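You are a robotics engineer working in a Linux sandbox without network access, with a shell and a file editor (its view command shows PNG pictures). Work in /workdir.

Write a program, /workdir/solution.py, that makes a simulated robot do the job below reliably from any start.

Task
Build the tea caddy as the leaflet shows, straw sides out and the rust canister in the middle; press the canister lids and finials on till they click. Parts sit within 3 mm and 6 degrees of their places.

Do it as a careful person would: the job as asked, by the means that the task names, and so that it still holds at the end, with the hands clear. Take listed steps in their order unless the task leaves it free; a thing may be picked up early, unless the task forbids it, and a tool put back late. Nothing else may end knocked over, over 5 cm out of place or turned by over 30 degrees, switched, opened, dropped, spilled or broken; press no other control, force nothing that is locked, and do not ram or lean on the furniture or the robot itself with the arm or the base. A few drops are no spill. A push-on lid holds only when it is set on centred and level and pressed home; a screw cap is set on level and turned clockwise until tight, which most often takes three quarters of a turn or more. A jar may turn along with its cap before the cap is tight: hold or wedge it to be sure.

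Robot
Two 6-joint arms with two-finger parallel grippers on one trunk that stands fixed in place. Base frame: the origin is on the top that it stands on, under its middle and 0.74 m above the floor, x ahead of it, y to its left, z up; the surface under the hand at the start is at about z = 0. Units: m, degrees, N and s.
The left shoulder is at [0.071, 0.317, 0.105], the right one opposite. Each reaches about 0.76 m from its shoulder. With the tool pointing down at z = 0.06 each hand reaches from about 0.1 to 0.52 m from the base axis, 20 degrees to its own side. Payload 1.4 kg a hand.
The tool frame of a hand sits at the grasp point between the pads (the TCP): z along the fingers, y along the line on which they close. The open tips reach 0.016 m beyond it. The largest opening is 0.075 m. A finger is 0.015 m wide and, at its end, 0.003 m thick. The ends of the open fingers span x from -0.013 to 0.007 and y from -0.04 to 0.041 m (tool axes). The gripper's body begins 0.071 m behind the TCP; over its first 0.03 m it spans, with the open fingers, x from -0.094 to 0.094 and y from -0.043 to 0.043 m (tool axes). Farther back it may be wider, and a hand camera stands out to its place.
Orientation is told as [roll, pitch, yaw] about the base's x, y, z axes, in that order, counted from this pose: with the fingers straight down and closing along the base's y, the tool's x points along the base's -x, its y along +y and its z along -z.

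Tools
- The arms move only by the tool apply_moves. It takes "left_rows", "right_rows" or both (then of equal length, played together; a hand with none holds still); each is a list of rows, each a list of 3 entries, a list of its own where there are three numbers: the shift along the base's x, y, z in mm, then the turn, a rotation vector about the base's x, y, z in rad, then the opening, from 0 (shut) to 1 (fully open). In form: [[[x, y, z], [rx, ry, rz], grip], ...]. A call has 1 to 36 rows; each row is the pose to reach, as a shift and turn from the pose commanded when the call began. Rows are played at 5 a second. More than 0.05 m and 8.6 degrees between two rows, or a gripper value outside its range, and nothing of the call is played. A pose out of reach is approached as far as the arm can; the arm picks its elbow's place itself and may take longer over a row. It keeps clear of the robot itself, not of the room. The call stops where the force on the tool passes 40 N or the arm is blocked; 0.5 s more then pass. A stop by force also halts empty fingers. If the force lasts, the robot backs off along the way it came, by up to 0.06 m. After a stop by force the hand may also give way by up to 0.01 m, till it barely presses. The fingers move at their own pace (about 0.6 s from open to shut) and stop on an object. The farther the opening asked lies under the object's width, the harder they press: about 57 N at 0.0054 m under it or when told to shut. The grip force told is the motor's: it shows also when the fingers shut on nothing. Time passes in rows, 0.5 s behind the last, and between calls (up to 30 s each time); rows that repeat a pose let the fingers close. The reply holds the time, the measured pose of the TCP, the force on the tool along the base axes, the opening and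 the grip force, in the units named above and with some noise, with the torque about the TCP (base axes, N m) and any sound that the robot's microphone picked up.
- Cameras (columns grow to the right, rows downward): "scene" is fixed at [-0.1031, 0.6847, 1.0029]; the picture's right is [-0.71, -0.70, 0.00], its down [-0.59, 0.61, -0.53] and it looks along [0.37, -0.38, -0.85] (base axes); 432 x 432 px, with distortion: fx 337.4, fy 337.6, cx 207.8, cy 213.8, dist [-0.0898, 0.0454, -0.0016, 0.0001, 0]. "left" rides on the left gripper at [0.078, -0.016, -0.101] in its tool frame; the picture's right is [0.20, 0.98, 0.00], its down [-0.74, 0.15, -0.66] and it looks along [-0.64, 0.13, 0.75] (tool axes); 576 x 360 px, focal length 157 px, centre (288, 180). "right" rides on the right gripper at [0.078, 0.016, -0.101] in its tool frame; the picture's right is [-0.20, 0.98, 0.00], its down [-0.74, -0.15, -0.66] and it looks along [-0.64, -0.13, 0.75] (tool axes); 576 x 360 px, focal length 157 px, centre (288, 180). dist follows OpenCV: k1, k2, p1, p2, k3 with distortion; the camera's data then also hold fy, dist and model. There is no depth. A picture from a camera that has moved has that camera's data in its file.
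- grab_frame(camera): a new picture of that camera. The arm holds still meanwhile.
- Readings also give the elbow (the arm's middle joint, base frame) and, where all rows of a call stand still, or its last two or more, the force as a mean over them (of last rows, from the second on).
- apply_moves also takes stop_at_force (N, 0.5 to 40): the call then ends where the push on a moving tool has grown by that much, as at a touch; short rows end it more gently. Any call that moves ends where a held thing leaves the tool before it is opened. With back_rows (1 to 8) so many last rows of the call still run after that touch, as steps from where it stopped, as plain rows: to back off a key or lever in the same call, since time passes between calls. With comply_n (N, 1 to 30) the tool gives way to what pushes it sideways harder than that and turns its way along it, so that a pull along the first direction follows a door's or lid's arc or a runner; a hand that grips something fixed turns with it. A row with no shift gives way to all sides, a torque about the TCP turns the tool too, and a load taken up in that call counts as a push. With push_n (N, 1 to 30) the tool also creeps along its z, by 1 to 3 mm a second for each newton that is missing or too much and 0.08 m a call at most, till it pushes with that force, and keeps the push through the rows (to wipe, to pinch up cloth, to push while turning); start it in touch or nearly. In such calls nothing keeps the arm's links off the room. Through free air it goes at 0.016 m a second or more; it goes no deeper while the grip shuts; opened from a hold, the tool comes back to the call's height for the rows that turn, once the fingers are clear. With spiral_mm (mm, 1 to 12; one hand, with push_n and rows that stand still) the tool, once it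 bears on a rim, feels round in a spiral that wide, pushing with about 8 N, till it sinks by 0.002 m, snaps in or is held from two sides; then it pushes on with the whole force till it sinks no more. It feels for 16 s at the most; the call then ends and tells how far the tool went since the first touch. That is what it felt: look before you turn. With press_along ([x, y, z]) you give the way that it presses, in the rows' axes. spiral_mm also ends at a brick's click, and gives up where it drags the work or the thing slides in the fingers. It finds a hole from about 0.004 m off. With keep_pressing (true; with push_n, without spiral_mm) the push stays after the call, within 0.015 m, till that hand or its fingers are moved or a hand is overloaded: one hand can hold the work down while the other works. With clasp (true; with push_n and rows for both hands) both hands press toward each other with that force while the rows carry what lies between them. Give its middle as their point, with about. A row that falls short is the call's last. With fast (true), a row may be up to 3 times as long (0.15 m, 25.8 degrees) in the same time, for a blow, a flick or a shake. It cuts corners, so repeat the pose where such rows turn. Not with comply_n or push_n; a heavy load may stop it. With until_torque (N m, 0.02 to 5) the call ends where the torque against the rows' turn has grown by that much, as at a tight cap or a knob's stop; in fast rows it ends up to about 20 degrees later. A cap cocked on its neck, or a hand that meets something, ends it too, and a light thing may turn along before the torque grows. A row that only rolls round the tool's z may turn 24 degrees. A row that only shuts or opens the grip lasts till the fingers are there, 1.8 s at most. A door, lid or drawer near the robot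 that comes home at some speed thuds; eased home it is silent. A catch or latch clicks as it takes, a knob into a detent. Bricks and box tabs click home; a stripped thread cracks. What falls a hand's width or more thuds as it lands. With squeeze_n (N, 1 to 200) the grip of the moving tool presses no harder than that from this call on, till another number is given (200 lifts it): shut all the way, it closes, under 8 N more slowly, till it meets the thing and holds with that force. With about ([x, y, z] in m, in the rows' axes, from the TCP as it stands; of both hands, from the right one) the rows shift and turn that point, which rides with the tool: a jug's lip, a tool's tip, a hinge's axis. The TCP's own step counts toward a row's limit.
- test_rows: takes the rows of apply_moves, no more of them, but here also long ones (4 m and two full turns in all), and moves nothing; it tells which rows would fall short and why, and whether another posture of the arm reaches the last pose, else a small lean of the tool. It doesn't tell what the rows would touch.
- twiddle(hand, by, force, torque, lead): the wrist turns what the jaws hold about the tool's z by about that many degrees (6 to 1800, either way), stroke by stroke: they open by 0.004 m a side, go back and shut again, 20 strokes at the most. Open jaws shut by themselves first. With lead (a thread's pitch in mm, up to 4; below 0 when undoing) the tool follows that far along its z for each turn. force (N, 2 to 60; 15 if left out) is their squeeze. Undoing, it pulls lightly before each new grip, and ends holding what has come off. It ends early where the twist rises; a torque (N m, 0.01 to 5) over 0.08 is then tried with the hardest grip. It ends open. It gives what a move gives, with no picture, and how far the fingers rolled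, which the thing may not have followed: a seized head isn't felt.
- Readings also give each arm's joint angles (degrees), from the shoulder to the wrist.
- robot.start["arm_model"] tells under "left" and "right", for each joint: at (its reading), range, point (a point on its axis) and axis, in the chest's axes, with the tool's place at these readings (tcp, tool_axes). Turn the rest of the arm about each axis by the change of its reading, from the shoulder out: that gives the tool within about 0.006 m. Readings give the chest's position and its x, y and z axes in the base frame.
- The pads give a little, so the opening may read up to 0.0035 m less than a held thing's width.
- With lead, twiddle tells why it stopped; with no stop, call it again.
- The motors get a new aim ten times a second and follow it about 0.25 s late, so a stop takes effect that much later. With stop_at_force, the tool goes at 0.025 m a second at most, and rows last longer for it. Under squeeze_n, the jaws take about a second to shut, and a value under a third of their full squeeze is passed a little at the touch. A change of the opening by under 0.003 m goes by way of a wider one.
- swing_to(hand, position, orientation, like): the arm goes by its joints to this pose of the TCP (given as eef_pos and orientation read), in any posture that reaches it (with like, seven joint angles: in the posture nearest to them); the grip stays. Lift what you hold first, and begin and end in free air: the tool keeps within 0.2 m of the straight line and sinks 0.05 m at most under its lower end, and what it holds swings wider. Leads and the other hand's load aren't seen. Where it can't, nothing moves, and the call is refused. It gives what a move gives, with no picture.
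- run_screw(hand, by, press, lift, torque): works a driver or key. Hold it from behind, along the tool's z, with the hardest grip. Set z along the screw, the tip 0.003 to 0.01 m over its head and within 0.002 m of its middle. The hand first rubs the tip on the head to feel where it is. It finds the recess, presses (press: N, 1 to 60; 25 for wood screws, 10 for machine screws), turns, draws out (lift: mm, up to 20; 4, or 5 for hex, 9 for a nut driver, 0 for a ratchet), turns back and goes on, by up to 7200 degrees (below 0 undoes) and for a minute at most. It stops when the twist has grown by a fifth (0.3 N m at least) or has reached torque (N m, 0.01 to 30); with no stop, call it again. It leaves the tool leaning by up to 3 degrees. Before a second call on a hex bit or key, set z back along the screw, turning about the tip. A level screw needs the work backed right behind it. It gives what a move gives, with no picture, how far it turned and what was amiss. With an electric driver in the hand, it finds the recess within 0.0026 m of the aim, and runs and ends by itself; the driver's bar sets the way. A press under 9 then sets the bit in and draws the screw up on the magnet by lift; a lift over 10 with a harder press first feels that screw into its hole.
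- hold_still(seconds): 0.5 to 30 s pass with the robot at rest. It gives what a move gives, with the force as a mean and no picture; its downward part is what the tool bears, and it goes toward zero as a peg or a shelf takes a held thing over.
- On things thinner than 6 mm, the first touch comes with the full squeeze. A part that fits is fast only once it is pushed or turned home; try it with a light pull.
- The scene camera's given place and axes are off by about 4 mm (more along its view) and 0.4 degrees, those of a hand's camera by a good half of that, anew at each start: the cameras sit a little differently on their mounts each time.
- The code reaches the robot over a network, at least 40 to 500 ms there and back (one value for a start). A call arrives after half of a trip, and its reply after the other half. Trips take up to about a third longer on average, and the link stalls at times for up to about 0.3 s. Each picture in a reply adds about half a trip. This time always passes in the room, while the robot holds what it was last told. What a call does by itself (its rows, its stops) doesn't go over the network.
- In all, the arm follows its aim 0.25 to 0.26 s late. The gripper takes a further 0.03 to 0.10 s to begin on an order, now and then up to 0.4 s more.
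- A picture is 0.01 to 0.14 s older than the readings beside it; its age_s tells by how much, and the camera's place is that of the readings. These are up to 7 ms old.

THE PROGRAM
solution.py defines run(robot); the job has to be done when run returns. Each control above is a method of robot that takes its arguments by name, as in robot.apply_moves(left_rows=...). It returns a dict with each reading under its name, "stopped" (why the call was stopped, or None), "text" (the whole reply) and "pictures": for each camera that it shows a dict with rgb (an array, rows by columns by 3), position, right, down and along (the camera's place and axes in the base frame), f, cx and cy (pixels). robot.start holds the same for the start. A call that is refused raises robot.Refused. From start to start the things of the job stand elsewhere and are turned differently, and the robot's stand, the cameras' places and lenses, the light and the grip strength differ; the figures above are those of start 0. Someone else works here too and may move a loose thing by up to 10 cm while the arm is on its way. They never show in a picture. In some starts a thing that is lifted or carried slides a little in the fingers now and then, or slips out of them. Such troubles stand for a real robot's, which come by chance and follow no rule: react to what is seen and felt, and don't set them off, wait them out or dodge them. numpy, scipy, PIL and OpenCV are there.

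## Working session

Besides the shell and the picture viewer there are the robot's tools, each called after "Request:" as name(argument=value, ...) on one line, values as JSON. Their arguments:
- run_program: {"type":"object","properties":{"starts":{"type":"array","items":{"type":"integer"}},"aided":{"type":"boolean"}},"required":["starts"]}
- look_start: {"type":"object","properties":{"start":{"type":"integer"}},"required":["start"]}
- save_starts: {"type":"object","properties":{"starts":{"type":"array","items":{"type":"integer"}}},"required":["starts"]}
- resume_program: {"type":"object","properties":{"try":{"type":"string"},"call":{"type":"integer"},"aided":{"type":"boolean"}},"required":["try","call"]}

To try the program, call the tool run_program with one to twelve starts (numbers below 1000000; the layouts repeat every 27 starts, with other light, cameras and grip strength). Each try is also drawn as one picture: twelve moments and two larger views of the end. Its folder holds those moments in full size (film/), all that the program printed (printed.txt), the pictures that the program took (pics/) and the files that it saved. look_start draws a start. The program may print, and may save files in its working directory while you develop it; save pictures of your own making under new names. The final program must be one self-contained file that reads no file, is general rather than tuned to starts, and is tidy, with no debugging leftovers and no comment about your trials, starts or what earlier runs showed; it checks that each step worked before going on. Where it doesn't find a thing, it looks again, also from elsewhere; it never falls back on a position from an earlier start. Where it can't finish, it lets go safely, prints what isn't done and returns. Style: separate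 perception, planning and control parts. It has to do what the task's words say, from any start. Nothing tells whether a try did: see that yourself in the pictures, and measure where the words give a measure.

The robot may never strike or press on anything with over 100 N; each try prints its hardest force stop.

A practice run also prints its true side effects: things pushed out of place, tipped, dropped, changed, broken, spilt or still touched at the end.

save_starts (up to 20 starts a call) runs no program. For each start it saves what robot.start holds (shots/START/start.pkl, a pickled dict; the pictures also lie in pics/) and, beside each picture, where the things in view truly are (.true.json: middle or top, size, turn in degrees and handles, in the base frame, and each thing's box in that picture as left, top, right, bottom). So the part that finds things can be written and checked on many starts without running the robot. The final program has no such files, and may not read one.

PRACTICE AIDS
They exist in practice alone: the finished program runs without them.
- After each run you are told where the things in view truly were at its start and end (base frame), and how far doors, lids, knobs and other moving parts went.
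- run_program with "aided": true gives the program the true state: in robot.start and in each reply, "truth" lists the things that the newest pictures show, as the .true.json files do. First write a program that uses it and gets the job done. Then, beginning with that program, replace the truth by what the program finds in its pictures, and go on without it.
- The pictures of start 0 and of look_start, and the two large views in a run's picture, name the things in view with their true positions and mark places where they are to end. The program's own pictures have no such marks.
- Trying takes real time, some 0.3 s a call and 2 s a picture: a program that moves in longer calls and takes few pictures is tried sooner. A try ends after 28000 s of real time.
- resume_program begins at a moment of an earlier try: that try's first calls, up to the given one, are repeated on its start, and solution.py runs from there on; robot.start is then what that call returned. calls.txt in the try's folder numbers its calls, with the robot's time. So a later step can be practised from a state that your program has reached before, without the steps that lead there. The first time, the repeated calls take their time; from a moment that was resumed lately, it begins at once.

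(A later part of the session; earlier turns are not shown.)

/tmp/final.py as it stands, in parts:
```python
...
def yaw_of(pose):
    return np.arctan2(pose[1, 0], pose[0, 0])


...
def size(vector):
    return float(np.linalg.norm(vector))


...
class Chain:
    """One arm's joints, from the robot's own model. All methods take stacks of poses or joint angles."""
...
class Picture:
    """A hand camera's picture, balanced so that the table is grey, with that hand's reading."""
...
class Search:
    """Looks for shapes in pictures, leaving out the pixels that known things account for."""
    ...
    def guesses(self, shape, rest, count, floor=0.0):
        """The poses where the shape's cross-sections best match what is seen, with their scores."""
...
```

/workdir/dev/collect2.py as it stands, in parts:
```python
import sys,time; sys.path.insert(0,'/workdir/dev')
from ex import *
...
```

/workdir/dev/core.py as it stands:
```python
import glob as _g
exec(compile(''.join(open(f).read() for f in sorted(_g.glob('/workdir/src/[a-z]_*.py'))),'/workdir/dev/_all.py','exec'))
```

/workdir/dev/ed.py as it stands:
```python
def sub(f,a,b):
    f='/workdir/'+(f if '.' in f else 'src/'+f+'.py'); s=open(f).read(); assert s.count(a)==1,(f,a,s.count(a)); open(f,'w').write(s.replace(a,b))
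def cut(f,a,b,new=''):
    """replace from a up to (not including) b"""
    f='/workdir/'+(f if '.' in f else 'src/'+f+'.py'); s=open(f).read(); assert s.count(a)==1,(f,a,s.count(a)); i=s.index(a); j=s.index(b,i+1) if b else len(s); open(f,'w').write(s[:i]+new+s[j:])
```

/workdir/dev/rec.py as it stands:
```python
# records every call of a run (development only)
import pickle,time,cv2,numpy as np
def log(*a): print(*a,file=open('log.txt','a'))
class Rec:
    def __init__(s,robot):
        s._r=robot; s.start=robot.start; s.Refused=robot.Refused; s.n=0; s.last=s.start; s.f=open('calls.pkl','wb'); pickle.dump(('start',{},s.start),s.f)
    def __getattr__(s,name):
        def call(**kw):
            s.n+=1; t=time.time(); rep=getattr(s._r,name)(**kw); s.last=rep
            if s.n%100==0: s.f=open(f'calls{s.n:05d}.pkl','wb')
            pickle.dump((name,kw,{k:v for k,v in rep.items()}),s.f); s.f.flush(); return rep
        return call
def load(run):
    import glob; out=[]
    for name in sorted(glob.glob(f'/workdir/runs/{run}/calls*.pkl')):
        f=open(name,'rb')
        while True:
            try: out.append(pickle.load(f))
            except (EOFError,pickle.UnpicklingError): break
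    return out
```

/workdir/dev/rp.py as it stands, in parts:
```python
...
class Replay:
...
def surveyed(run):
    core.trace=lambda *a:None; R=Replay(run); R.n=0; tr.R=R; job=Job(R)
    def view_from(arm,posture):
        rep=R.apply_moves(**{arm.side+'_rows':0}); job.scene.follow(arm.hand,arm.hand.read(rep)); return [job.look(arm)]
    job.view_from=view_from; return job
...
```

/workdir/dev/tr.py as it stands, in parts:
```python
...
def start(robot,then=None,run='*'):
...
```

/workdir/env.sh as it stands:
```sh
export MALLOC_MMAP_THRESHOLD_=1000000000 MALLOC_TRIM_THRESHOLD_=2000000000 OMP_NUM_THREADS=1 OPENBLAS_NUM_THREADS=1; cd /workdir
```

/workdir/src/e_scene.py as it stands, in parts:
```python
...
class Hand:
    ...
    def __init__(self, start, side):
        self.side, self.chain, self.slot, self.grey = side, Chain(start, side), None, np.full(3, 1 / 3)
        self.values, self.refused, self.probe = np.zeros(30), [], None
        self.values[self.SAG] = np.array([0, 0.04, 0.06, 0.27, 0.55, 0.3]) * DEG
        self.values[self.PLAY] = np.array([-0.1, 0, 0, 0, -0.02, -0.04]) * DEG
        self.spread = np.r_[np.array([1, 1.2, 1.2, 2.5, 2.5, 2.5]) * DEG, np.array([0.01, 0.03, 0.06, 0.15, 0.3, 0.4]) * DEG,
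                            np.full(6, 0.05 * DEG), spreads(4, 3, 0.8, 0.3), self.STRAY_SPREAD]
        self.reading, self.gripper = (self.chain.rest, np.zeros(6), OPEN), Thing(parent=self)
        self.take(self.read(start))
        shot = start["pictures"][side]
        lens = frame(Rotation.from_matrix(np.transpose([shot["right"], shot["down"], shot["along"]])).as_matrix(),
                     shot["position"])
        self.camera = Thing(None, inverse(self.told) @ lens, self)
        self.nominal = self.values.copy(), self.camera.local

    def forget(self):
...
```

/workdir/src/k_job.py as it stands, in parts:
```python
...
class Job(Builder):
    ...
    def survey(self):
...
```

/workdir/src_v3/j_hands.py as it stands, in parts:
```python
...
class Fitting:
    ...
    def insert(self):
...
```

```bash
cd /workdir; . ./env.sh; cat src/f_find.py; cat src/k_job.py
```

```text
# =============================================================================
# Perception: finding things whose place is not known
# =============================================================================

class Search:
    """Looks for shapes in pictures, leaving out the pixels that known things account for."""

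    def __init__(self, pictures, known=(), low=(-0.05, -0.45), high=(0.85, 0.9)):
        self.low, self.span = np.array(low), np.subtract(high, low)
        self.placed, self.views, self.doubtful = [], [], []
        for picture in pictures:
            grid = np.stack(np.meshgrid(*(np.arange(0.5, n, 2) for n in picture.extent)), -1)
            rays = picture.rays(grid).reshape(-1, 3) @ picture.camera[:3, :3].T
            self.views.append((picture, rays, (picture.image.sum(-1) > 43).astype(np.float32)))
            self.mask(self.views[-1], picture.own)
        self.account_for([(thing.pose, thing.shape) for thing in known])

    @staticmethod
    def mask(view, placed):
        picture, rays, free = view
        hidden = (cast(picture.camera[:3, 3], rays, placed)[3] >= 0).reshape(picture.extent[::-1] // 2).astype(np.uint8)
        hidden = cv2.resize(hidden, tuple(picture.extent), interpolation=cv2.INTER_NEAREST)
        free[cv2.dilate(hidden, np.ones((3, 3))) > 0] = 0

    def account_for(self, placed):
        self.placed += placed
        for view in self.views:
            self.mask(view, placed)

    def plan(self, images, height, cell):
        """What the pictures agree on in a level plane, seen from above."""
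        total, weight, cells = 0, 0, np.ceil(self.span / cell).astype(int)
        x, y = np.meshgrid(*(low + cell * np.arange(n, dtype=np.float32) for low, n in zip(self.low, cells)))
        plane = np.array([[cell, 0, self.low[0]], [0, cell, self.low[1]], [0, 0, height], [0, 0, 1]])
        for (picture, _, free), image in zip(self.views, images):
            lens = np.array([[picture.focal, 0, picture.middle[0]], [0, picture.focal, picture.middle[1]], [0, 0, 1]])
            warped = cv2.warpPerspective(np.dstack([image * free, free]), lens @ inverse(picture.camera)[:3] @ plane,
                                         tuple(cells), flags=cv2.INTER_LINEAR | cv2.WARP_INVERSE_MAP)
            offsets = [np.float32(c - eye) for c, eye in zip((x, y, height), picture.camera[:3, 3])]
            ahead = sum(offset * float(axis) for offset, axis in zip(offsets, picture.camera[:3, 2]))
            near = (ahead > 0.02) * 0.09 / np.maximum(sum(offset ** 2 for offset in offsets), 0.04)
            total, weight = total + near * warped[..., 0], weight + near * warped[..., 1]
        return (total / (weight + 0.1)).astype(np.float32)

    def guesses(self, shape, rest, count, floor=0.0):
        """The poses where the shape's cross-sections best match what is seen, with their scores."""
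        cell = max(0.0025, shape.radius / 40)
        images = [picture.likeness(rest.stuffs or {solid.stuff for solid in shape.solids}) for picture, _, _ in self.views]
        plans = [self.plan(images, floor + level, cell) for level in rest.levels]
        reach = int((shape.radius + size(apply(rest.pose, shape.centre)[:2])) / cell + 5)
        grid = np.stack(np.meshgrid(*[np.arange(-reach, reach + 1) * cell] * 2), -1)
        scores = np.zeros((len(rest.yaws), *plans[0].shape), np.float32)
        for score, yaw in zip(scores, rest.yaws):
            for level, plan in zip(rest.levels, plans):
                local = apply(inverse(upright(yaw=yaw) @ rest.pose), np.dstack([grid, np.full(grid.shape[:2], level)]))
                distance = np.min([solid.distance(local) for solid in shape.solids], 0) / cell
                inside, around = distance < 0.45, (distance > 1.6) & (distance < 4.4)
                kernel = (inside / inside.sum() - around / around.sum()) / len(plans)
                score += cv2.filter2D(plan, -1, kernel.astype(np.float32), borderType=cv2.BORDER_CONSTANT)
        best, yaws, found = scores.max(0), scores.argmax(0), []
        while len(found) < count and best.max() > 0.1:
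            row, column = np.unravel_index(best.argmax(), best.shape)
            place = self.low + cell * np.array([column, row])
            found.append((float(best.max()), upright(*place, floor, rest.yaws[yaws[row, column]]) @ rest.pose))
            cv2.circle(best, (int(column), int(row)), int(np.clip(0.6 * shape.radius, 0.012, 0.04) / cell), 0, -1)
        return found

    def test(self, shape, pose, spread):
        """Settles a guess on the nearest pictures. Gives how well its edges show there, and the better pose."""
        sights = []
        for picture, _, _ in sorted(self.views, key=lambda view: size(view[0].camera[:3, 3] - pose[:3, 3])):
            view = inverse(picture.camera) @ pose
            spot = apply(view, shape.centre)
            if len(sights) < 5 and picture.shows(spot, -0.9 * shape.radius / size(spot) * picture.focal):
                outline = Outline(picture, picture.camera, [(pose, shape)] + self.placed + picture.own, 0)
                sights += [(outline, view)] if outline.bold.sum() >= 8 else []
        if len(sights) < min(2, len(self.views)):
            return 0.0, pose
        doubt = covariance(pose, spread)
        step, score = grope(sights, doubt, max(outline.blur(view, doubt) for outline, view in sights), 300)
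        return score, pose @ stepped(step)

    def candidates(self, kind, rests, count, floor=0.0):
        """Tested guesses for a kind of thing, as (score, kind, pose). It is less likely to have fallen over than to stand."""
        found, radius = [], kind.shape.radius
        for rest in rests:
            twist = min(np.diff(rest.yaws)[0] / DEG, 0.4 / radius) if len(rest.yaws) > 1 else 0.1
            for _, guess in self.guesses(kind.shape, rest, count, floor):
                score, pose = self.test(kind.shape, guess, spreads(radius / MM / 25 + 2.5, 0.5, 0.3, twist))
                found.append((score - 0.15 * (rest is not kind.rests[0]), kind, pose))
        return found

    def share_out(self, wanted):
        """Finds the wanted kinds (one entry for each thing), which compete for what is seen. Gives (kind, pose) pairs."""
        wanted, found = list(wanted), []
        for least, fallen, spare in ((0.62, False, 3), (0.55, True, 5), (0.42, True, 10)):
            tested = [candidate for kind in dict.fromkeys(wanted) for candidate in
                      self.candidates(kind, kind.rests if fallen else kind.rests[:1], wanted.count(kind) + spare)]
            self.tested = tested
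            self.doubtful = []
            for score, kind, pose in sorted(tested, key=lambda candidate: -candidate[0]):
                if kind in wanted and not overlaps(pose, kind.shape, self.placed):
                    if score < least * kind.clarity:
                        self.doubtful.append(pose[:2, 3])
                        continue
                    wanted.remove(kind)
                    found.append((kind, pose))
                    self.scores = getattr(self, "scores", []) + [score]
                    self.account_for([(pose, kind.shape)])
        return found


def piled(root, pile):
    """A kind for a thing with others riding on it. Whoever moved it is taken to have turned it by less than a right angle."""
    yaws = yaw_of(root.pose) / DEG + np.arange(-80, 81, 5)
    shape = as_one([(inverse(root.pose) @ thing.pose, thing.shape) for thing in pile])
    rests = [Rest([15], yaws)] + [Rest([63], yaws, stuffs={PAPER})] * (root.kind is RACKS)
    return Kind(root.kind.name, shape, rests[::-1], clarity=0.7)


def share_seen(pictures, things, thing, part, stuff):
    """What share of the part of a thing that should be of one stuff has the hue of another."""
    points, found = apply(thing.pose, thing.shape.balls[:, :3]), []
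    for picture in pictures:
        eye, spots = picture.camera[:3, 3], apply(inverse(picture.camera), points)
        _, stuffs, _, owner = cast(eye, unit(points - eye), [(other.pose, other.shape) for other in things] + picture.own)
        chosen = picture.shows(spots) & (stuffs == part) & (owner == things.index(thing))
        tints = sample(picture.tint, picture.project(spots))[chosen, :2]
        found += list(tints @ unit(TINTS[stuff, :2]) > 0.94 * np.hypot(np.linalg.norm(tints, axis=1), 0.04))
    return sum(found) / (len(found) + 20)


def room_around(pose, shape, placed):
    """The least distance between a shape and others."""
    points, least = apply(pose, shape.balls[:, :3]), 1.0
    for other_pose, other in placed:
        if size(apply(pose, shape.centre) - apply(other_pose, other.centre)) < shape.radius + other.radius + 0.06:
            local = apply(inverse(other_pose), points)
            least = min(least, *((solid.distance(local) - shape.balls[:, 3]).min() for solid in other.hull))
    return least


def overlaps(pose, shape, placed):
    return room_around(pose, shape, placed) < -8 * MM


def wall_beyond(pictures, start):
    """Follows the table along the x axis of a pose to where it turns dark. Gives the pose there, or None."""
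    steps = np.arange(0, 0.6, 0.005)
    points, total, count = apply(start, [[(x, y, 0) for y in np.linspace(-0.1, 0.1, 9)] for x in steps]), 0, 0
    for picture in pictures:
        spots = apply(inverse(picture.camera), points)
        rays = unit(points - picture.camera[:3, 3]).reshape(-1, 3)
        free = picture.shows(spots) & (cast(picture.camera[:3, 3], rays, picture.own)[3] < 0).reshape(len(steps), -1)
        total, count = total + (free * sample(picture.image, picture.project(spots)).mean(-1)).sum(1), count + free.sum(1)
    light = total / np.maximum(count, 1)
    lit = np.flatnonzero(light > 0.6 * np.percentile(light, 90))
    if len(lit) and (count[lit[-1]:] > 0).sum() > 8:
        return start @ upright(steps[lit[-1]])
    return None


# =============================================================================
# The job
# =============================================================================

VIEWS = [("left", posture) for posture in (
    (-90, -20, 100, 80, 40, 80), (-60, -10, 110, 70, 50, 100), (-40, -10, 90, 80, 40, 100), (-40, -20, 120, 80, 50, 80),
    (20, -20, 100, 80, 100, 50), (50, -30, 100, 70, 100, -100), (-20, 10, 90, 80, 130, -80), (-70, -20, 100, 80, 70, -80))] \
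    + [("right", posture) for posture in (
        (20, 0, 90, 80, 40, 20), (-60, 0, 100, 80, 40, 100), (-30, -30, 110, 70, 60, -90), (70, -10, 100, 80, 130, -100))]
ELSEWHERE = np.array([(0.45, 0.0), (0.4, 0.5), (0.4, -0.3), (0.62, 0.25), (0.2, 0.1), (0.2, 0.6)])
LARGE = [LEAFLETS, COLLARS, SUNBURSTS, FULL_RACKS]
SMALL = CANISTERS + [CAPS] * 3 + [POSTS] * 4 + [FINIALS] * 4


class Job(Builder):
    PATIENCE = 16

    def __init__(self, robot):
        super().__init__(robot)
        self.pictures, self.plinth, self.steps = [], None, None
        self.lost, self.errand, self.whim, self.draws = [], None, 0, np.random.default_rng(0)
        self.trouble = Trouble("the part does not get to its place")

    def refit(self):
        """Fits the arms' errors and all places anew to the pictures of the survey; if an arm goes astray, in another order."""
        pictures, astray = self.pictures, []
        for _ in range(4):
            for hand in astray:
                hand.forget()
                pictures = sorted(pictures, key=lambda picture: picture.hand is hand and self.draws.random())
            self.scene.distrust_hands()
            for thing in self.scene.things:
                self.scene.put(thing, thing.pose, ON_TABLE)
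            self.scene.review(pictures)
            astray = [hand for hand in self.scene.hands.values()
                      if sum(picture.agreement for picture in pictures if picture.hand is hand) < 0]
            if not astray:
                break
            trace("astray %s" % [hand.side for hand in astray])

    def missing(self, kinds):
        kinds = list(kinds)
        for thing in self.scene.things:
            if thing.kind in kinds:
                kinds.remove(thing.kind)
        return kinds

    def find(self, kinds):
        """Looks for those of these kinds that are still missing. Gives the spots that need a closer look."""
        if not self.missing(kinds):
            return []
        search = Search(self.pictures, self.scene.things)
        for kind, pose in search.share_out(self.missing(kinds)):
            self.scene.put(Thing(kind), pose, ON_TABLE)
        self.refit()
        return search.doubtful

    def take_bearings(self):
        guesses = [(*guess, picture) for picture in self.pictures for guess in Search([picture]).guesses(PLINTH, PLINTHS.rests[0], 1)]
        _, pose, first = max(guesses, key=lambda guess: guess[0])
        self.plinth = self.scene.put(Thing(PLINTHS), pose, spreads(12, 0.05, 0.03, 5))
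        self.scene.review([first] + self.pictures)
        self.refit()
        self.find([LEAFLETS])
        self.find_walls()

    def find_walls(self):
        """One wall is taken to stand right behind the leaflet's prop; the one beside it is looked for."""
        for thing in self.scene.things:
            if thing.kind is LEAFLETS:
                walls = [thing.pose @ upright(0.19), wall_beyond(self.pictures, thing.pose @ upright(-0.3, 0.3, 0, np.pi / 2))]
                self.scene.walls = [(pose, WALL) for pose in walls if pose is not None]

    def view_from(self, arm, posture):
        """A list with the picture from this posture, or an empty one if there is no way there."""
        if arm.hand.pose[2, 3] < 0.14:
            arm.rise(0.17)
        try:
            arm.travel(posture, [(np.eye(4), CLUTTER)])
        except Lost:
            raise
        except Trouble as trouble:
            trace("skip view %s" % trouble)
            return []
        return [self.look(arm)]

    def views_of(self, spot, count):
        for arm in self.arms.values():
            arm.rise(0.15)
        arm = min(self.arms.values(), key=lambda arm: size(spot - arm.hand.chain.foot) - 0.15 * bool(arm.load))
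        self.make_way(arm)
        postures = viewpoints(arm.room([(np.eye(4), CLUTTER)]), np.r_[spot, 0], count, self.draws)
        return [picture for posture in postures for picture in self.view_from(arm, posture)]

    def survey(self):
        for side, posture in VIEWS:
            self.pictures += self.view_from(self.arms[side], np.array(posture) * DEG)
            if len(self.pictures) == 4:
                self.take_bearings()
        self.scene.things = [self.plinth]
        self.refit()
        doubtful = self.find(LARGE) + self.find(SMALL)
        for spot in ELSEWHERE:
            if self.missing(LARGE + SMALL):
                trace("looking again for %s" % [kind.name for kind in self.missing(LARGE + SMALL)])
                for place in doubtful[:1] + [spot]:
                    self.pictures += self.views_of(place, 2)
                doubtful = self.find(LARGE) + self.find(SMALL)
        self.find_walls()
        rack = next((thing for thing in self.scene.things if thing.kind is FULL_RACKS), None)
        if rack is None:
            raise Hopeless("the rack of panels is nowhere to be seen")
        rack.kind, rack.shape = RACKS, RACK
        for kind, pose in SLOTS:
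            self.scene.put(Thing(kind), rack.pose @ pose, IN_RACK, rack)
        self.read_colours()
        self.steps, self.scene.stands = caddy(self.plinth, rack)
        trace("found %d" % len(self.scene.things))

    def read_colours(self):
        """Tells the canisters apart, and each panel's straw side from its back, by hue alone."""
        share = functools.cache(functools.partial(share_seen, self.pictures, self.scene.things))
        canisters = [thing for thing in self.scene.things if thing.kind in CANISTERS]
        kinds = max(itertools.permutations(CANISTERS), key=lambda kinds: sum(
            share(thing, thing.shape.hull[0].stuff, kind.shape.hull[0].stuff) for thing, kind in zip(canisters, kinds)))
        for thing, kind in zip(canisters, kinds):
            trace("recoloured" * (thing.kind is not kind))
            thing.kind, thing.shape = kind, kind.shape
        for thing in self.scene.things:
            if thing.kind in PANELS.values() and share(thing, BACK, TEAL) > share(thing, TEAL, TEAL) + 0.04:
                trace("flipped")
                self.scene.put(thing, thing.pose @ upright(yaw=np.pi), IN_RACK, thing.parent)

    def look_for(self, thing):
        """Finds a thing again that is not where it was: near there first, then farther afield."""
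        scene, spot, pictures = self.scene, thing.pose[:2, 3], []
        pile = scene.riding_on(thing) or [thing]
        kind = piled(thing, pile) if len(pile) > 1 else thing.kind
        scene.things = [other for other in scene.things if other not in pile]
        try:
            for place, span, count in [(spot, 0.14, 3), (spot, 0.25, 3)] + [(place, 0.5, 2) for place in ELSEWHERE]:
                pictures += self.views_of(place, count)
                search = Search(pictures, scene.things, place - span, place + span)
                found = [(pose, None) for _, pose in search.share_out([kind])]
                if thing.parent and not found:
                    score, pose = search.test(thing.shape, thing.pose, spreads(1, 1, 1, 1))
                    found = [(pose, thing.parent)] * int(score > 0.4)
                for pose, parent in found:
                    scene.things += pile
                    scene.put(thing, pose, IN_RACK if parent else ON_TABLE, parent)
                    scene.review(pictures, pile)
                    trace("found again %s at %s from %s" % (kind.name, pose[:3, 3] / MM, spot / MM))
                    return
        finally:
            scene.things += [other for other in pile if other not in scene.things]
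        raise Hopeless("the " + kind.name + " is nowhere to be seen")

    def put_aside(self, arm):
        """Frees a hand by setting what it holds on a stand or on the open table."""
        arm.rise(0.15)
        for seat in itertools.islice(stops(self.scene, arm.load, [arm.side]), 60):
            if best_spin(self.scene, arm.load, seat) is not None:
                return self.set_down(arm, seat)
        raise Trouble("no place for the " + arm.load.kind.name)

    def advance(self, seats):
        """Makes one move towards filling these seats."""
        if self.lost:
            self.look_for(self.lost[-1])
            self.lost.pop()
            return
        for arm in self.arms.values():
            if arm.load:
                seat, self.errand = self.errand, None
                return self.set_down(arm, seat) if seat else self.put_aside(arm)
        trace("checkpoint", self)
        astray = [seat for seat in seats if seat.part]
        used = [seat.part for _, others in self.steps for seat in others]
        things = [thing for thing in self.scene.things if thing not in used and any(thing.kind is seat.kind for seat in seats)]
        things, seats = ([astray[0].part], astray[:1]) if astray else (things, seats)
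        move = plan(self.scene, things, seats, self.whim, self.draws)
        trace("move", self, move)
        if move is None:
            raise Trouble("neither hand can bring the part to its place")
        self.take(move)
        self.errand = move.seat
        for seat in astray[:1]:
            seat.part = None

    def build(self):
        for _, seats in self.steps:
            while not all(seat.done for seat in seats):
                self.fill_one([seat for seat in seats if not seat.done])
        trace("checkpoint", self)

    def fill_one(self, seats):
        """Goes on, in spite of troubles, until one more of these seats is filled."""
        self.whim = 0
        for _ in range(self.PATIENCE):
            errand = self.errand
            try:
                self.advance(seats)
            except Hopeless:
                raise
            except Lost as lost:
                trace("TROUBLE %s" % lost)
                self.lost += [lost.thing] * (lost.thing not in self.lost)
                self.errand, self.trouble = errand, lost
            except Trouble as trouble:
                trace("TROUBLE %s" % trouble)
                self.whim, self.trouble = self.whim + 1, trouble
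            if any(seat.done for seat in seats):
                return
        raise self.trouble

    def clear_away(self):
        """Puts down what is held, and takes both hands clear."""
        for arm in sorted(self.arms.values(), key=lambda arm: arm.hand.pose[2, 3]):
            for action in (self.put_aside, self.lower, self.lift_clear, self.park):
                with contextlib.suppress(Trouble):
                    if arm.load or action in (self.lift_clear, self.park):
                        action(arm)

    def lower(self, arm):
        """Sets what a hand holds on whatever is beneath it."""
        while arm.hand.pose[2, 3] > 0.015 and arm.force[2] < 5:
            arm.slide(raised(arm.hand.pose, -0.005), free=False)
        self.release(arm)

    def lift_clear(self, arm):
        arm.rise(0.17)

    def left_undone(self):
        return [name for name, seats in self.steps if not all(seat.done for seat in seats)] if self.steps else ["everything"]


def run(robot):
    job = Job(robot)
    try:
        job.survey()
        job.build()
    except Trouble as trouble:
        print("Cannot go on:", trouble)
    job.clear_away()
    undone = dict.fromkeys(job.left_undone())
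    print("Not done: " + ", ".join(undone) if undone else "The tea caddy is built.")
```

```bash
cd /workdir; . ./env.sh; grep -n "grey" src/*.py; cat > dev/t37.py <<'EOF'
from rp import *
run=sys.argv[1]
job=surveyed(run)
import core
for side,posture in VIEWS:
    job.pictures+=job.view_from(job.arms[side],np.array(posture)*DEG)
    p=job.pictures[-1]; print(side,p.grey.round(3))
    if len(job.pictures)==4:
        for p in job.pictures:
            for s,g in Search([p]).guesses(PLINTH,PLINTHS.rests[0],3): print('  ',round(s,2),(g[:3,3]*1000).round(),round(yaw_of(g)/DEG))
            print()
ims=[np.clip(p.image,0,255).astype(np.uint8) for p in job.pictures[:6]]
cv2.imwrite('/workdir/v/a.png',np.vstack([np.hstack(ims[i:i+3]) for i in (0,3)])[...,::-1])
EOF
cd dev; python t37.py 028_start37; ls ../runs/028_start37; grep -i plinth ../runs/028_start37/*.txt | head
```

```text
src/d_see.py:22:    """A hand camera's picture, balanced so that the table is grey, with that hand's reading."""
src/d_see.py:30:        shares, grey = shares[(pixels.sum(1) > 150) & (pixels.max(1) < 235)], hand.grey
src/d_see.py:32:            close = shares[np.linalg.norm(shares - grey, axis=1) < width]
src/d_see.py:33:            grey = np.median(close, axis=0) if len(close) > 300 else grey
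src/d_see.py:34:        self.grey, self.image = grey, rgb / (3 * grey).astype(np.float32)
src/e_scene.py:68:        self.side, self.chain, self.slot, self.grey = side, Chain(start, side), None, np.full(3, 1 / 3)
src/i_arm.py:174:        self.hand.grey = picture.grey
left [0.3 0.3 0.3]
left [0.3 0.3 0.3]
left [0.3 0.3 0.3]
left [0.3 0.3 0.3]
   0.42 [166.0 618.0   0.0] 90
   0.4 [ 18.0 210.0   0.0] 90
   0.4 [190.0 582.0   0.0] 170

   0.5 [254.0 466.0   0.0] 70
   0.43 [110.0 818.0   0.0] 70
   0.39 [ 74.0 798.0   0.0] 30

   0.42 [350.0 386.0   0.0] 50
   0.41 [410.0 414.0   0.0] 140
   0.4 [350.0 342.0   0.0] 140

   0.48 [246.0 354.0   0.0] 30
   0.4 [ 42.0 186.0   0.0] 170
   0.37 [542.0 178.0   0.0] 40

left [0.3 0.3 0.3]
left [0.3 0.3 0.3]
left [0.3 0.3 0.3]
left [0.3 0.3 0.3]
right [0.3 0.3 0.3]
right [0.3 0.3 0.3]
right [0.3 0.3 0.3]
right [0.3 0.3 0.3]
calls.pkl
calls.txt
film
film.png
log.txt
pics
printed.txt
solution.py
```

View /workdir/v/a.png

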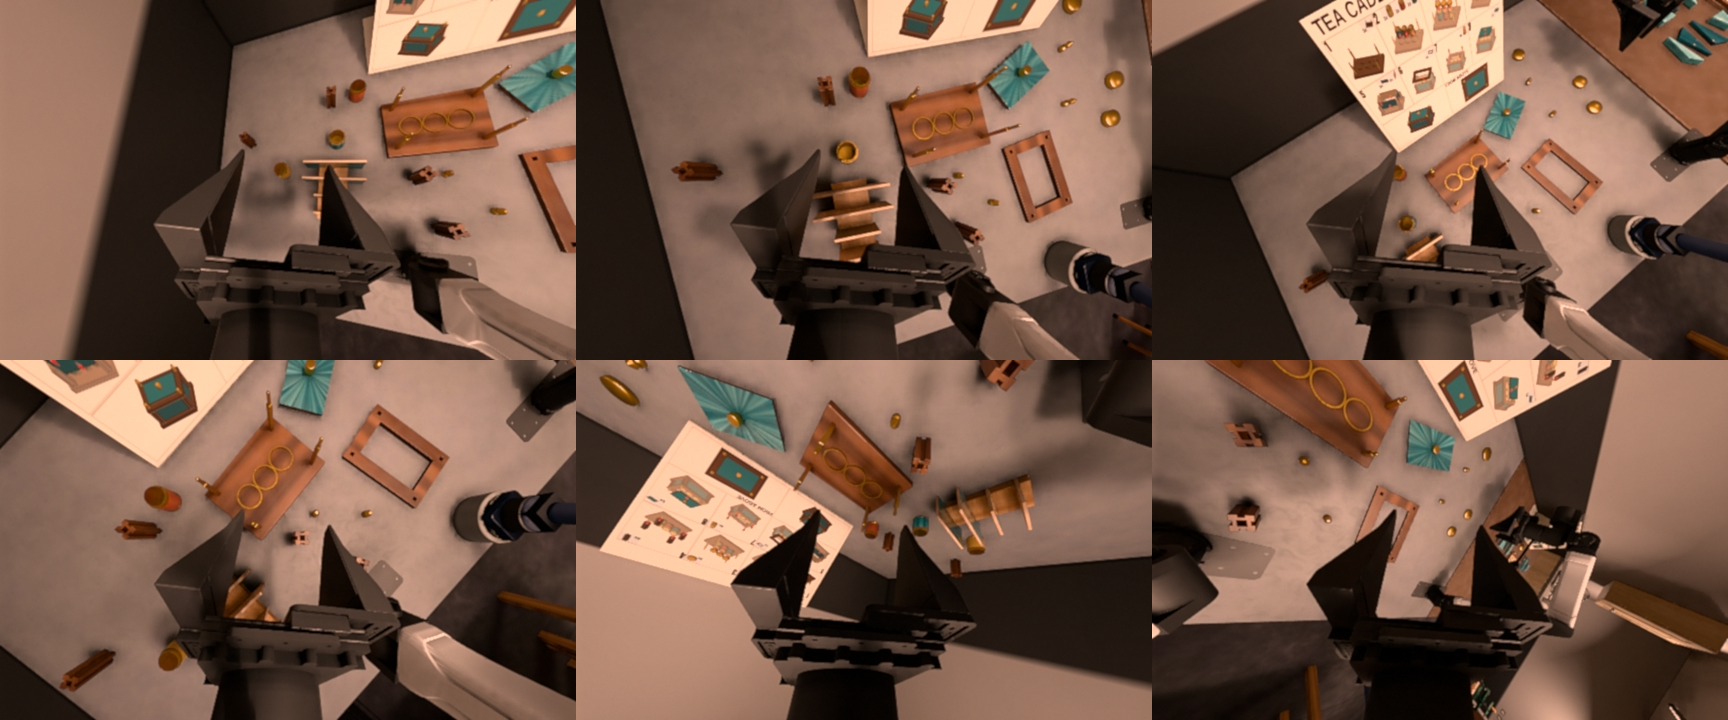

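```bash
cd /workdir; . ./env.sh; cat > dev/t38.py <<'EOF'
from dv import *
from rec import load
import glob,os
np.set_printoptions(precision=3,suppress=True)
def mode(rgb,start=None):
    px=rgb[::4,::4].reshape(-1,3).astype(float); sh=px/(px.sum(1,keepdims=True)+1e-6); sh=sh[(px.sum(1)>150)&(px.max(1)<235)]
    g=np.full(3,1/3); out=[]
    for w in (0.09,0.05,0.025,0.015):
        c=sh[np.linalg.norm(sh-g,axis=1)<w]; g=np.median(c,axis=0) if len(c)>300 else g; out.append(len(c))
    return g,np.median(sh,axis=0),out,len(sh)
C=load(sys.argv[1])
print({k:mode(v['rgb']) for k,v in C[0][2]['pictures'].items()})
for i,c in enumerate(C[:40]):
    if c[0]=='grab_frame':
        for k,v in c[2]['pictures'].items(): print(i,k,*mode(v['rgb']))
EOF
cd dev; python t38.py 028_start37; ls ../shots | wc -l; ls ../shots | tr '\n' ' '
```

```text
{'scene': (array([0.33 , 0.339, 0.332]), array([0.33 , 0.339, 0.331]), [7344, 7105, 7002, 6523], 8144), 'right': (array([0.327, 0.335, 0.338]), array([0.331, 0.335, 0.332]), [6869, 5646, 5193, 4186], 9780), 'left': (array([0.275, 0.379, 0.345]), array([0.413, 0.317, 0.269]), [429, 344, 266, 175], 7904)}
3 left [0.333 0.333 0.333] [0.419 0.317 0.265] [217, 34, 3, 0] 8565
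5 left [0.333 0.333 0.333] [0.412 0.317 0.271] [201, 24, 1, 0] 8598
7 left [0.333 0.333 0.333] [0.412 0.317 0.269] [200, 66, 4, 0] 7078
9 left [0.333 0.333 0.333] [0.412 0.317 0.271] [206, 35, 0, 0] 9251
11 left [0.333 0.333 0.333] [0.418 0.316 0.266] [295, 73, 1, 0] 8248
13 left [0.333 0.333 0.333] [0.419 0.316 0.265] [170, 32, 2, 0] 7721
15 left [0.333 0.333 0.333] [0.411 0.317 0.272] [38, 0, 0, 0] 6323
17 left [0.333 0.333 0.333] [0.418 0.316 0.266] [124, 20, 0, 0] 7809
20 right [0.328 0.335 0.336] [0.329 0.335 0.335] [10389, 10274, 10175, 9483] 10887
22 right [0.327 0.335 0.338] [0.378 0.333 0.29 ] [4477, 3387, 2852, 2229] 8633
24 right [0.336 0.335 0.329] [0.337 0.335 0.329] [7705, 7660, 7596, 6855] 8749
26 right [0.327 0.335 0.337] [0.333 0.335 0.331] [7595, 6830, 6377, 5148] 10249
30 left [0.283 0.377 0.338] [0.42  0.316 0.264] [459, 421, 258, 144] 8452
32 left [0.296 0.371 0.331] [0.419 0.316 0.265] [345, 261, 141, 91] 7199
34 left [0.29  0.376 0.335] [0.42  0.316 0.264] [365, 302, 190, 111] 7672
36 left [0.304 0.368 0.327] [0.419 0.316 0.265] [364, 222, 96, 54] 7436
38 left [0.333 0.333 0.333] [0.413 0.317 0.27 ] [237, 134, 29, 0] 8355
32
0 1 10 11 12 13 14 15 16 17 18 19 2 20 21 22 23 24 25 26 27 28 29 3 4 5 54 55 6 7 8 9 
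```

```bash
cd /workdir; . ./env.sh; cat > dev/t39.py <<'EOF'
from dv import *
from rec import load
import glob,os
np.set_printoptions(precision=3,suppress=True)
def seek(sh,g,ws=(0.09,0.05,0.025,0.015)):
    for w in ws:
        c=sh[np.linalg.norm(sh-g,axis=1)<w]; g=np.median(c,axis=0) if len(c)>300 else g
    return g
def shares(rgb):
    px=rgb[::4,::4].reshape(-1,3).astype(float); sh=px/(px.sum(1,keepdims=True)+1e-6); return sh[(px.sum(1)>150)&(px.max(1)<235)]
starts={}
for d in sorted(glob.glob('/workdir/shots/*'),key=lambda p:int(os.path.basename(p))): starts[int(os.path.basename(d))]=pickle.load(open(d+'/start.pkl','rb'))
for d in sorted(glob.glob('/workdir/runs/*')):
    n=int(d.split('start')[-1].split('_')[0])
    if n not in starts and os.path.exists(d+'/calls.pkl'):
        try: starts[n]=load(os.path.basename(d))[0][2]
        except Exception as e: print(d,e)
for n,s in starts.items():
    line=f'{n:3d}'
    for side in ('left','right'):
        rgb=s['pictures'][side]['rgb']; sh=shares(rgb)
        a=seek(sh,np.full(3,1/3)); b=seek(sh,np.median(sh,axis=0))
        g=rgb[265:350,230:330].reshape(-1,3).astype(float); gs=g.sum(0)/g.sum(); c=seek(sh,gs)
        line+=f' | {a[[0,2]]} dmed {size(a-b):.3f} dgrip0 {size(gs-c):.3f} dgrip {size(a-c):.3f} lum {g.mean():3.0f} {np.median(rgb):3.0f}'
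    print(line)
EOF
cd dev; python t39.py
```

```text
  0 | [0.345 0.322] dmed 0.000 dgrip0 0.018 dgrip 0.178 lum  12  72 | [0.348 0.32 ] dmed 0.000 dgrip0 0.013 dgrip 0.110 lum  19  84
  1 | [0.334 0.333] dmed 0.000 dgrip0 0.050 dgrip 0.000 lum  14  63 | [0.324 0.339] dmed 0.000 dgrip0 0.040 dgrip 0.000 lum  18 100
  2 | [0.326 0.343] dmed 0.000 dgrip0 0.012 dgrip 0.000 lum  11  69 | [0.323 0.344] dmed 0.000 dgrip0 0.010 dgrip 0.000 lum  24 113
  3 | [0.337 0.327] dmed 0.000 dgrip0 0.061 dgrip 0.061 lum  12  80 | [0.327 0.337] dmed 0.000 dgrip0 0.082 dgrip 0.000 lum  16  89
  4 | [0.322 0.343] dmed 0.000 dgrip0 0.034 dgrip 0.000 lum  18  90 | [0.34  0.323] dmed 0.000 dgrip0 0.034 dgrip 0.000 lum  27 126
  5 | [0.346 0.319] dmed 0.000 dgrip0 0.078 dgrip 0.046 lum  14  57 | [0.337 0.325] dmed 0.000 dgrip0 0.080 dgrip 0.000 lum  31 127
  6 | [0.342 0.328] dmed 0.000 dgrip0 0.113 dgrip 0.000 lum  13  68 | [0.342 0.325] dmed 0.000 dgrip0 0.008 dgrip 0.111 lum  23  84
  7 | [0.34  0.333] dmed 0.000 dgrip0 0.021 dgrip 0.000 lum  12  75 | [0.316 0.352] dmed 0.000 dgrip0 0.024 dgrip 0.000 lum  17  96
  8 | [0.337 0.331] dmed 0.000 dgrip0 0.042 dgrip 0.000 lum  16  86 | [0.32  0.346] dmed 0.000 dgrip0 0.039 dgrip 0.000 lum  14  97
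  9 | [0.319 0.343] dmed 0.000 dgrip0 0.069 dgrip 0.000 lum  12  74 | [0.342 0.324] dmed 0.000 dgrip0 0.063 dgrip 0.000 lum  16  84
 10 | [0.323 0.347] dmed 0.000 dgrip0 0.015 dgrip 0.000 lum  22  86 | [0.333 0.337] dmed 0.000 dgrip0 0.016 dgrip 0.000 lum  22 114
 11 | [0.323 0.347] dmed 0.000 dgrip0 0.014 dgrip 0.000 lum  15 102 | [0.333 0.332] dmed 0.000 dgrip0 0.024 dgrip 0.000 lum  16  92
 12 | [0.328 0.338] dmed 0.000 dgrip0 0.090 dgrip 0.000 lum  15  94 | [0.337 0.327] dmed 0.000 dgrip0 0.066 dgrip 0.000 lum  23 104
 13 | [0.302 0.364] dmed 0.000 dgrip0 0.048 dgrip 0.000 lum  11  69 | [0.327 0.342] dmed 0.000 dgrip0 0.017 dgrip 0.000 lum  16  79
 14 | [0.347 0.321] dmed 0.000 dgrip0 0.030 dgrip 0.190 lum  13  59 | [0.341 0.324] dmed 0.000 dgrip0 0.027 dgrip 0.115 lum  16  90
 15 | [0.343 0.324] dmed 0.000 dgrip0 0.029 dgrip 0.190 lum  10  68 | [0.344 0.321] dmed 0.000 dgrip0 0.022 dgrip 0.118 lum  14  81
 16 | [0.346 0.317] dmed 0.000 dgrip0 0.045 dgrip 0.079 lum  22  77 | [0.351 0.313] dmed 0.000 dgrip0 0.042 dgrip 0.119 lum  18  89
 17 | [0.338 0.326] dmed 0.000 dgrip0 0.101 dgrip 0.000 lum  14  60 | [0.342 0.321] dmed 0.000 dgrip0 0.080 dgrip 0.000 lum  22 113
 18 | [0.343 0.325] dmed 0.000 dgrip0 0.088 dgrip 0.000 lum  37  49 | [0.349 0.315] dmed 0.000 dgrip0 0.085 dgrip 0.038 lum  23  71
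 19 | [0.314 0.354] dmed 0.000 dgrip0 0.023 dgrip 0.000 lum  13  65 | [0.318 0.35 ] dmed 0.000 dgrip0 0.020 dgrip 0.000 lum  20 109
 20 | [0.307 0.361] dmed 0.000 dgrip0 0.012 dgrip 0.000 lum   9  58 | [0.336 0.334] dmed 0.000 dgrip0 0.012 dgrip 0.000 lum  13  88
 21 | [0.344 0.328] dmed 0.000 dgrip0 0.050 dgrip 0.000 lum  18  84 | [0.336 0.332] dmed 0.000 dgrip0 0.037 dgrip 0.000 lum  24 107
 22 | [0.336 0.332] dmed 0.000 dgrip0 0.033 dgrip 0.099 lum  12  68 | [0.344 0.321] dmed 0.000 dgrip0 0.014 dgrip 0.109 lum  19  91
 23 | [0.349 0.316] dmed 0.000 dgrip0 0.023 dgrip 0.178 lum  10  60 | [0.343 0.318] dmed 0.000 dgrip0 0.040 dgrip 0.117 lum  17  85
 24 | [0.326 0.347] dmed 0.000 dgrip0 0.046 dgrip 0.000 lum  10  63 | [0.324 0.343] dmed 0.000 dgrip0 0.034 dgrip 0.000 lum  14  84
 25 | [0.352 0.317] dmed 0.000 dgrip0 0.110 dgrip 0.000 lum  15  80 | [0.367 0.304] dmed 0.000 dgrip0 0.011 dgrip 0.112 lum  17  92
 26 | [0.339 0.327] dmed 0.000 dgrip0 0.107 dgrip 0.000 lum  13  84 | [0.335 0.327] dmed 0.000 dgrip0 0.079 dgrip 0.000 lum  21 111
 27 | [0.324 0.342] dmed 0.000 dgrip0 0.073 dgrip 0.000 lum  11  80 | [0.334 0.33 ] dmed 0.000 dgrip0 0.056 dgrip 0.000 lum  17  84
 28 | [0.336 0.333] dmed 0.000 dgrip0 0.036 dgrip 0.000 lum  12  59 | [0.326 0.344] dmed 0.000 dgrip0 0.025 dgrip 0.000 lum  16  91
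 29 | [0.319 0.35 ] dmed 0.000 dgrip0 0.034 dgrip 0.000 lum  12  71 | [0.322 0.348] dmed 0.000 dgrip0 0.020 dgrip 0.000 lum  20  97
 54 | [0.316 0.347] dmed 0.000 dgrip0 0.028 dgrip 0.000 lum  12  77 | [0.313 0.35 ] dmed 0.000 dgrip0 0.014 dgrip 0.000 lum  19  87
 55 | [0.321 0.349] dmed 0.000 dgrip0 0.008 dgrip 0.000 lum  15  61 | [0.328 0.341] dmed 0.000 dgrip0 0.011 dgrip 0.000 lum  20  99
 32 | [0.355 0.316] dmed 0.000 dgrip0 0.097 dgrip 0.000 lum  15  64 | [0.348 0.316] dmed 0.000 dgrip0 0.022 dgrip 0.108 lum  17  99
 45 | [0.341 0.322] dmed 0.000 dgrip0 0.076 dgrip 0.000 lum  39  56 | [0.349 0.317] dmed 0.000 dgrip0 0.078 dgrip 0.035 lum  30  94
 50 | [0.333 0.338] dmed 0.000 dgrip0 0.047 dgrip 0.000 lum  11  83 | [0.328 0.339] dmed 0.000 dgrip0 0.030 dgrip 0.000 lum  19  98
 56 | [0.343 0.321] dmed 0.000 dgrip0 0.011 dgrip 0.153 lum  11  59 | [0.343 0.316] dmed 0.000 dgrip0 0.030 dgrip 0.117 lum  15  85
 62 | [0.361 0.301] dmed 0.000 dgrip0 0.076 dgrip 0.075 lum  21  87 | [0.353 0.305] dmed 0.000 dgrip0 0.053 dgrip 0.109 lum  23 114
 64 | [0.348 0.318] dmed 0.000 dgrip0 0.092 dgrip 0.000 lum  29  96 | [0.347 0.32 ] dmed 0.000 dgrip0 0.014 dgrip 0.121 lum  20  99
 65 | [0.343 0.322] dmed 0.000 dgrip0 0.119 dgrip 0.000 lum  11  84 | [0.327 0.336] dmed 0.000 dgrip0 0.085 dgrip 0.000 lum  16  71
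 72 | [0.352 0.317] dmed 0.000 dgrip0 0.066 dgrip 0.000 lum  31  47 | [0.346 0.321] dmed 0.000 dgrip0 0.098 dgrip 0.000 lum  19  69
 38 | [0.334 0.333] dmed 0.000 dgrip0 0.089 dgrip 0.000 lum  14 104 | [0.331 0.333] dmed 0.000 dgrip0 0.058 dgrip 0.000 lum  21  92
 39 | [0.313 0.351] dmed 0.000 dgrip0 0.033 dgrip 0.000 lum   7  63 | [0.305 0.357] dmed 0.000 dgrip0 0.027 dgrip 0.000 lum  12  83
 40 | [0.324 0.345] dmed 0.000 dgrip0 0.014 dgrip 0.000 lum  10  73 | [0.347 0.325] dmed 0.000 dgrip0 0.021 dgrip 0.000 lum  14  83
 41 | [0.34  0.332] dmed 0.000 dgrip0 0.033 dgrip 0.000 lum  13  73 | [0.332 0.339] dmed 0.000 dgrip0 0.026 dgrip 0.000 lum  14  78
 42 | [0.352 0.315] dmed 0.000 dgrip0 0.016 dgrip 0.125 lum  17  89 | [0.351 0.314] dmed 0.000 dgrip0 0.017 dgrip 0.101 lum  25 107
 43 | [0.32  0.341] dmed 0.000 dgrip0 0.044 dgrip 0.000 lum  29  98 | [0.339 0.326] dmed 0.000 dgrip0 0.051 dgrip 0.000 lum  22 108
 44 | [0.314 0.355] dmed 0.000 dgrip0 0.010 dgrip 0.000 lum  13  60 | [0.324 0.344] dmed 0.000 dgrip0 0.002 dgrip 0.000 lum  19 113
 46 | [0.336 0.331] dmed 0.000 dgrip0 0.011 dgrip 0.127 lum  14  69 | [0.344 0.322] dmed 0.000 dgrip0 0.004 dgrip 0.113 lum  18  96
 37 | [0.275 0.345] dmed 0.166 dgrip0 0.050 dgrip 0.166 lum  28  99 | [0.327 0.338] dmed 0.000 dgrip0 0.031 dgrip 0.000 lum  18 100
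 51 | [0.35 0.32] dmed 0.000 dgrip0 0.006 dgrip 0.161 lum  15  71 | [0.346 0.322] dmed 0.000 dgrip0 0.007 dgrip 0.115 lum  21  83
 52 | [0.327 0.339] dmed 0.000 dgrip0 0.090 dgrip 0.000 lum  13  82 | [0.349 0.319] dmed 0.000 dgrip0 0.020 dgrip 0.113 lum  15  84
 59 | [0.334 0.332] dmed 0.000 dgrip0 0.099 dgrip 0.000 lum  11  50 | [0.345 0.322] dmed 0.000 dgrip0 0.077 dgrip 0.000 lum  22 111
```

```bash
cd /workdir; . ./env.sh; cp -r src src_v7; cat > /tmp/e1.py <<'EOF'
import sys; sys.path.insert(0,'/workdir/dev')
from ed import *
sub('d_see','''        shares, grey = shares[(pixels.sum(1) > 150) & (pixels.max(1) < 235)], hand.grey
''','''        shares = shares[(pixels.sum(1) > 150) & (pixels.max(1) < 235)]
        grey = np.median(shares, axis=0) if hand.grey is None else hand.grey
''')
sub('e_scene','side, Chain(start, side), None, np.full(3, 1 / 3)','side, Chain(start, side), None, None')
sub('e_scene','''        self.nominal = self.values.copy(), self.camera.local
''','''        self.nominal, self.grey = (self.values.copy(), self.camera.local), Picture(shot, self).grey
''')
EOF
python /tmp/e1.py; cd dev; cat > t40.py <<'EOF'
from rp import *
run=sys.argv[1]
job=surveyed(run)
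so=Search.share_out
def share_out(self,wanted):
    f=so(self,wanted); print(' '.join(f'{k.name[:8]}:{a:.2f}'+('(lying)' if p[2,2]<.9 else '') for (k,p),a in zip(f,getattr(self,'scores',[]))))
    if len(f)<len(wanted): print('  REJ',[(round(s,2),k.name,(p[:2,3]*1000).round()) for s,k,p in sorted(self.tested,key=lambda c:-c[0])[:5]])
    return f
Search.share_out=share_out
job.survey()
ims=[np.clip(p.image,0,255).astype(np.uint8) for p in job.pictures[:6]]
cv2.imwrite('/workdir/v/a.png',np.vstack([np.hstack(ims[i:i+3]) for i in (0,3)])[...,::-1])
EOF
time python t40.py 028_start37
```

```text
leaflet:0.55
collar:0.83 leaflet:0.55 sunburst:0.38
  REJ [(0.38, 'sunburst lid', array([453.0,  40.0])), (0.26, 'sunburst lid', array([351.0, 870.0])), (0.23, 'sunburst lid', array([416.0, 870.0])), (0.22, 'sunburst lid', array([579.0, 871.0])), (0.21, 'sunburst lid', array([471.0, 871.0]))]
canister:0.90 finial:0.88 finial:0.85 post:0.85 canister:0.84 canister:0.84 golden c:0.84 post:0.76 finial:0.75 post:0.71 rust can:0.76 post:0.62 finial:0.61 teal can:0.45

  REJ [(0.15, 'rack of panels', array([807.0, 198.0])), (0.14, 'rack of panels', array([779.0, 173.0])), (0.11, 'rack of panels', array([704.0,  96.0])), (0.09, 'rack of panels', array([792.0,  56.0])), (0.07, 'rack of panels', array([784.0, 115.0]))]Traceback (most recent call last):
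  File "/workdir/dev/t40.py", line 10, in <module>
    job.survey()
    ~~~~~~~~~~^^
  File "/workdir/dev/_all.py", line 2167, in survey
  File "/workdir/dev/_all.py", line 2153, in views_of
  File "/workdir/dev/rp.py", line 20, in view_from
    rep=R.apply_moves(**{arm.side+'_rows':0}); job.scene.follow(arm.hand,arm.hand.read(rep)); return [job.look(arm)]
                                                                                                      ~~~~~~~~^^^^^
  File "/workdir/dev/_all.py", line 1821, in look
  File "/workdir/dev/tr.py", line 12, in look
    def look(self): p=_look(self); LAST[self.side]=p; p.n=R.n; return p
                      ~~~~~^^^^^^
  File "/workdir/dev/_all.py", line 1800, in look
KeyError: 'right'

real	1m7.579s
user	1m7.750s
sys	0m0.927s
```

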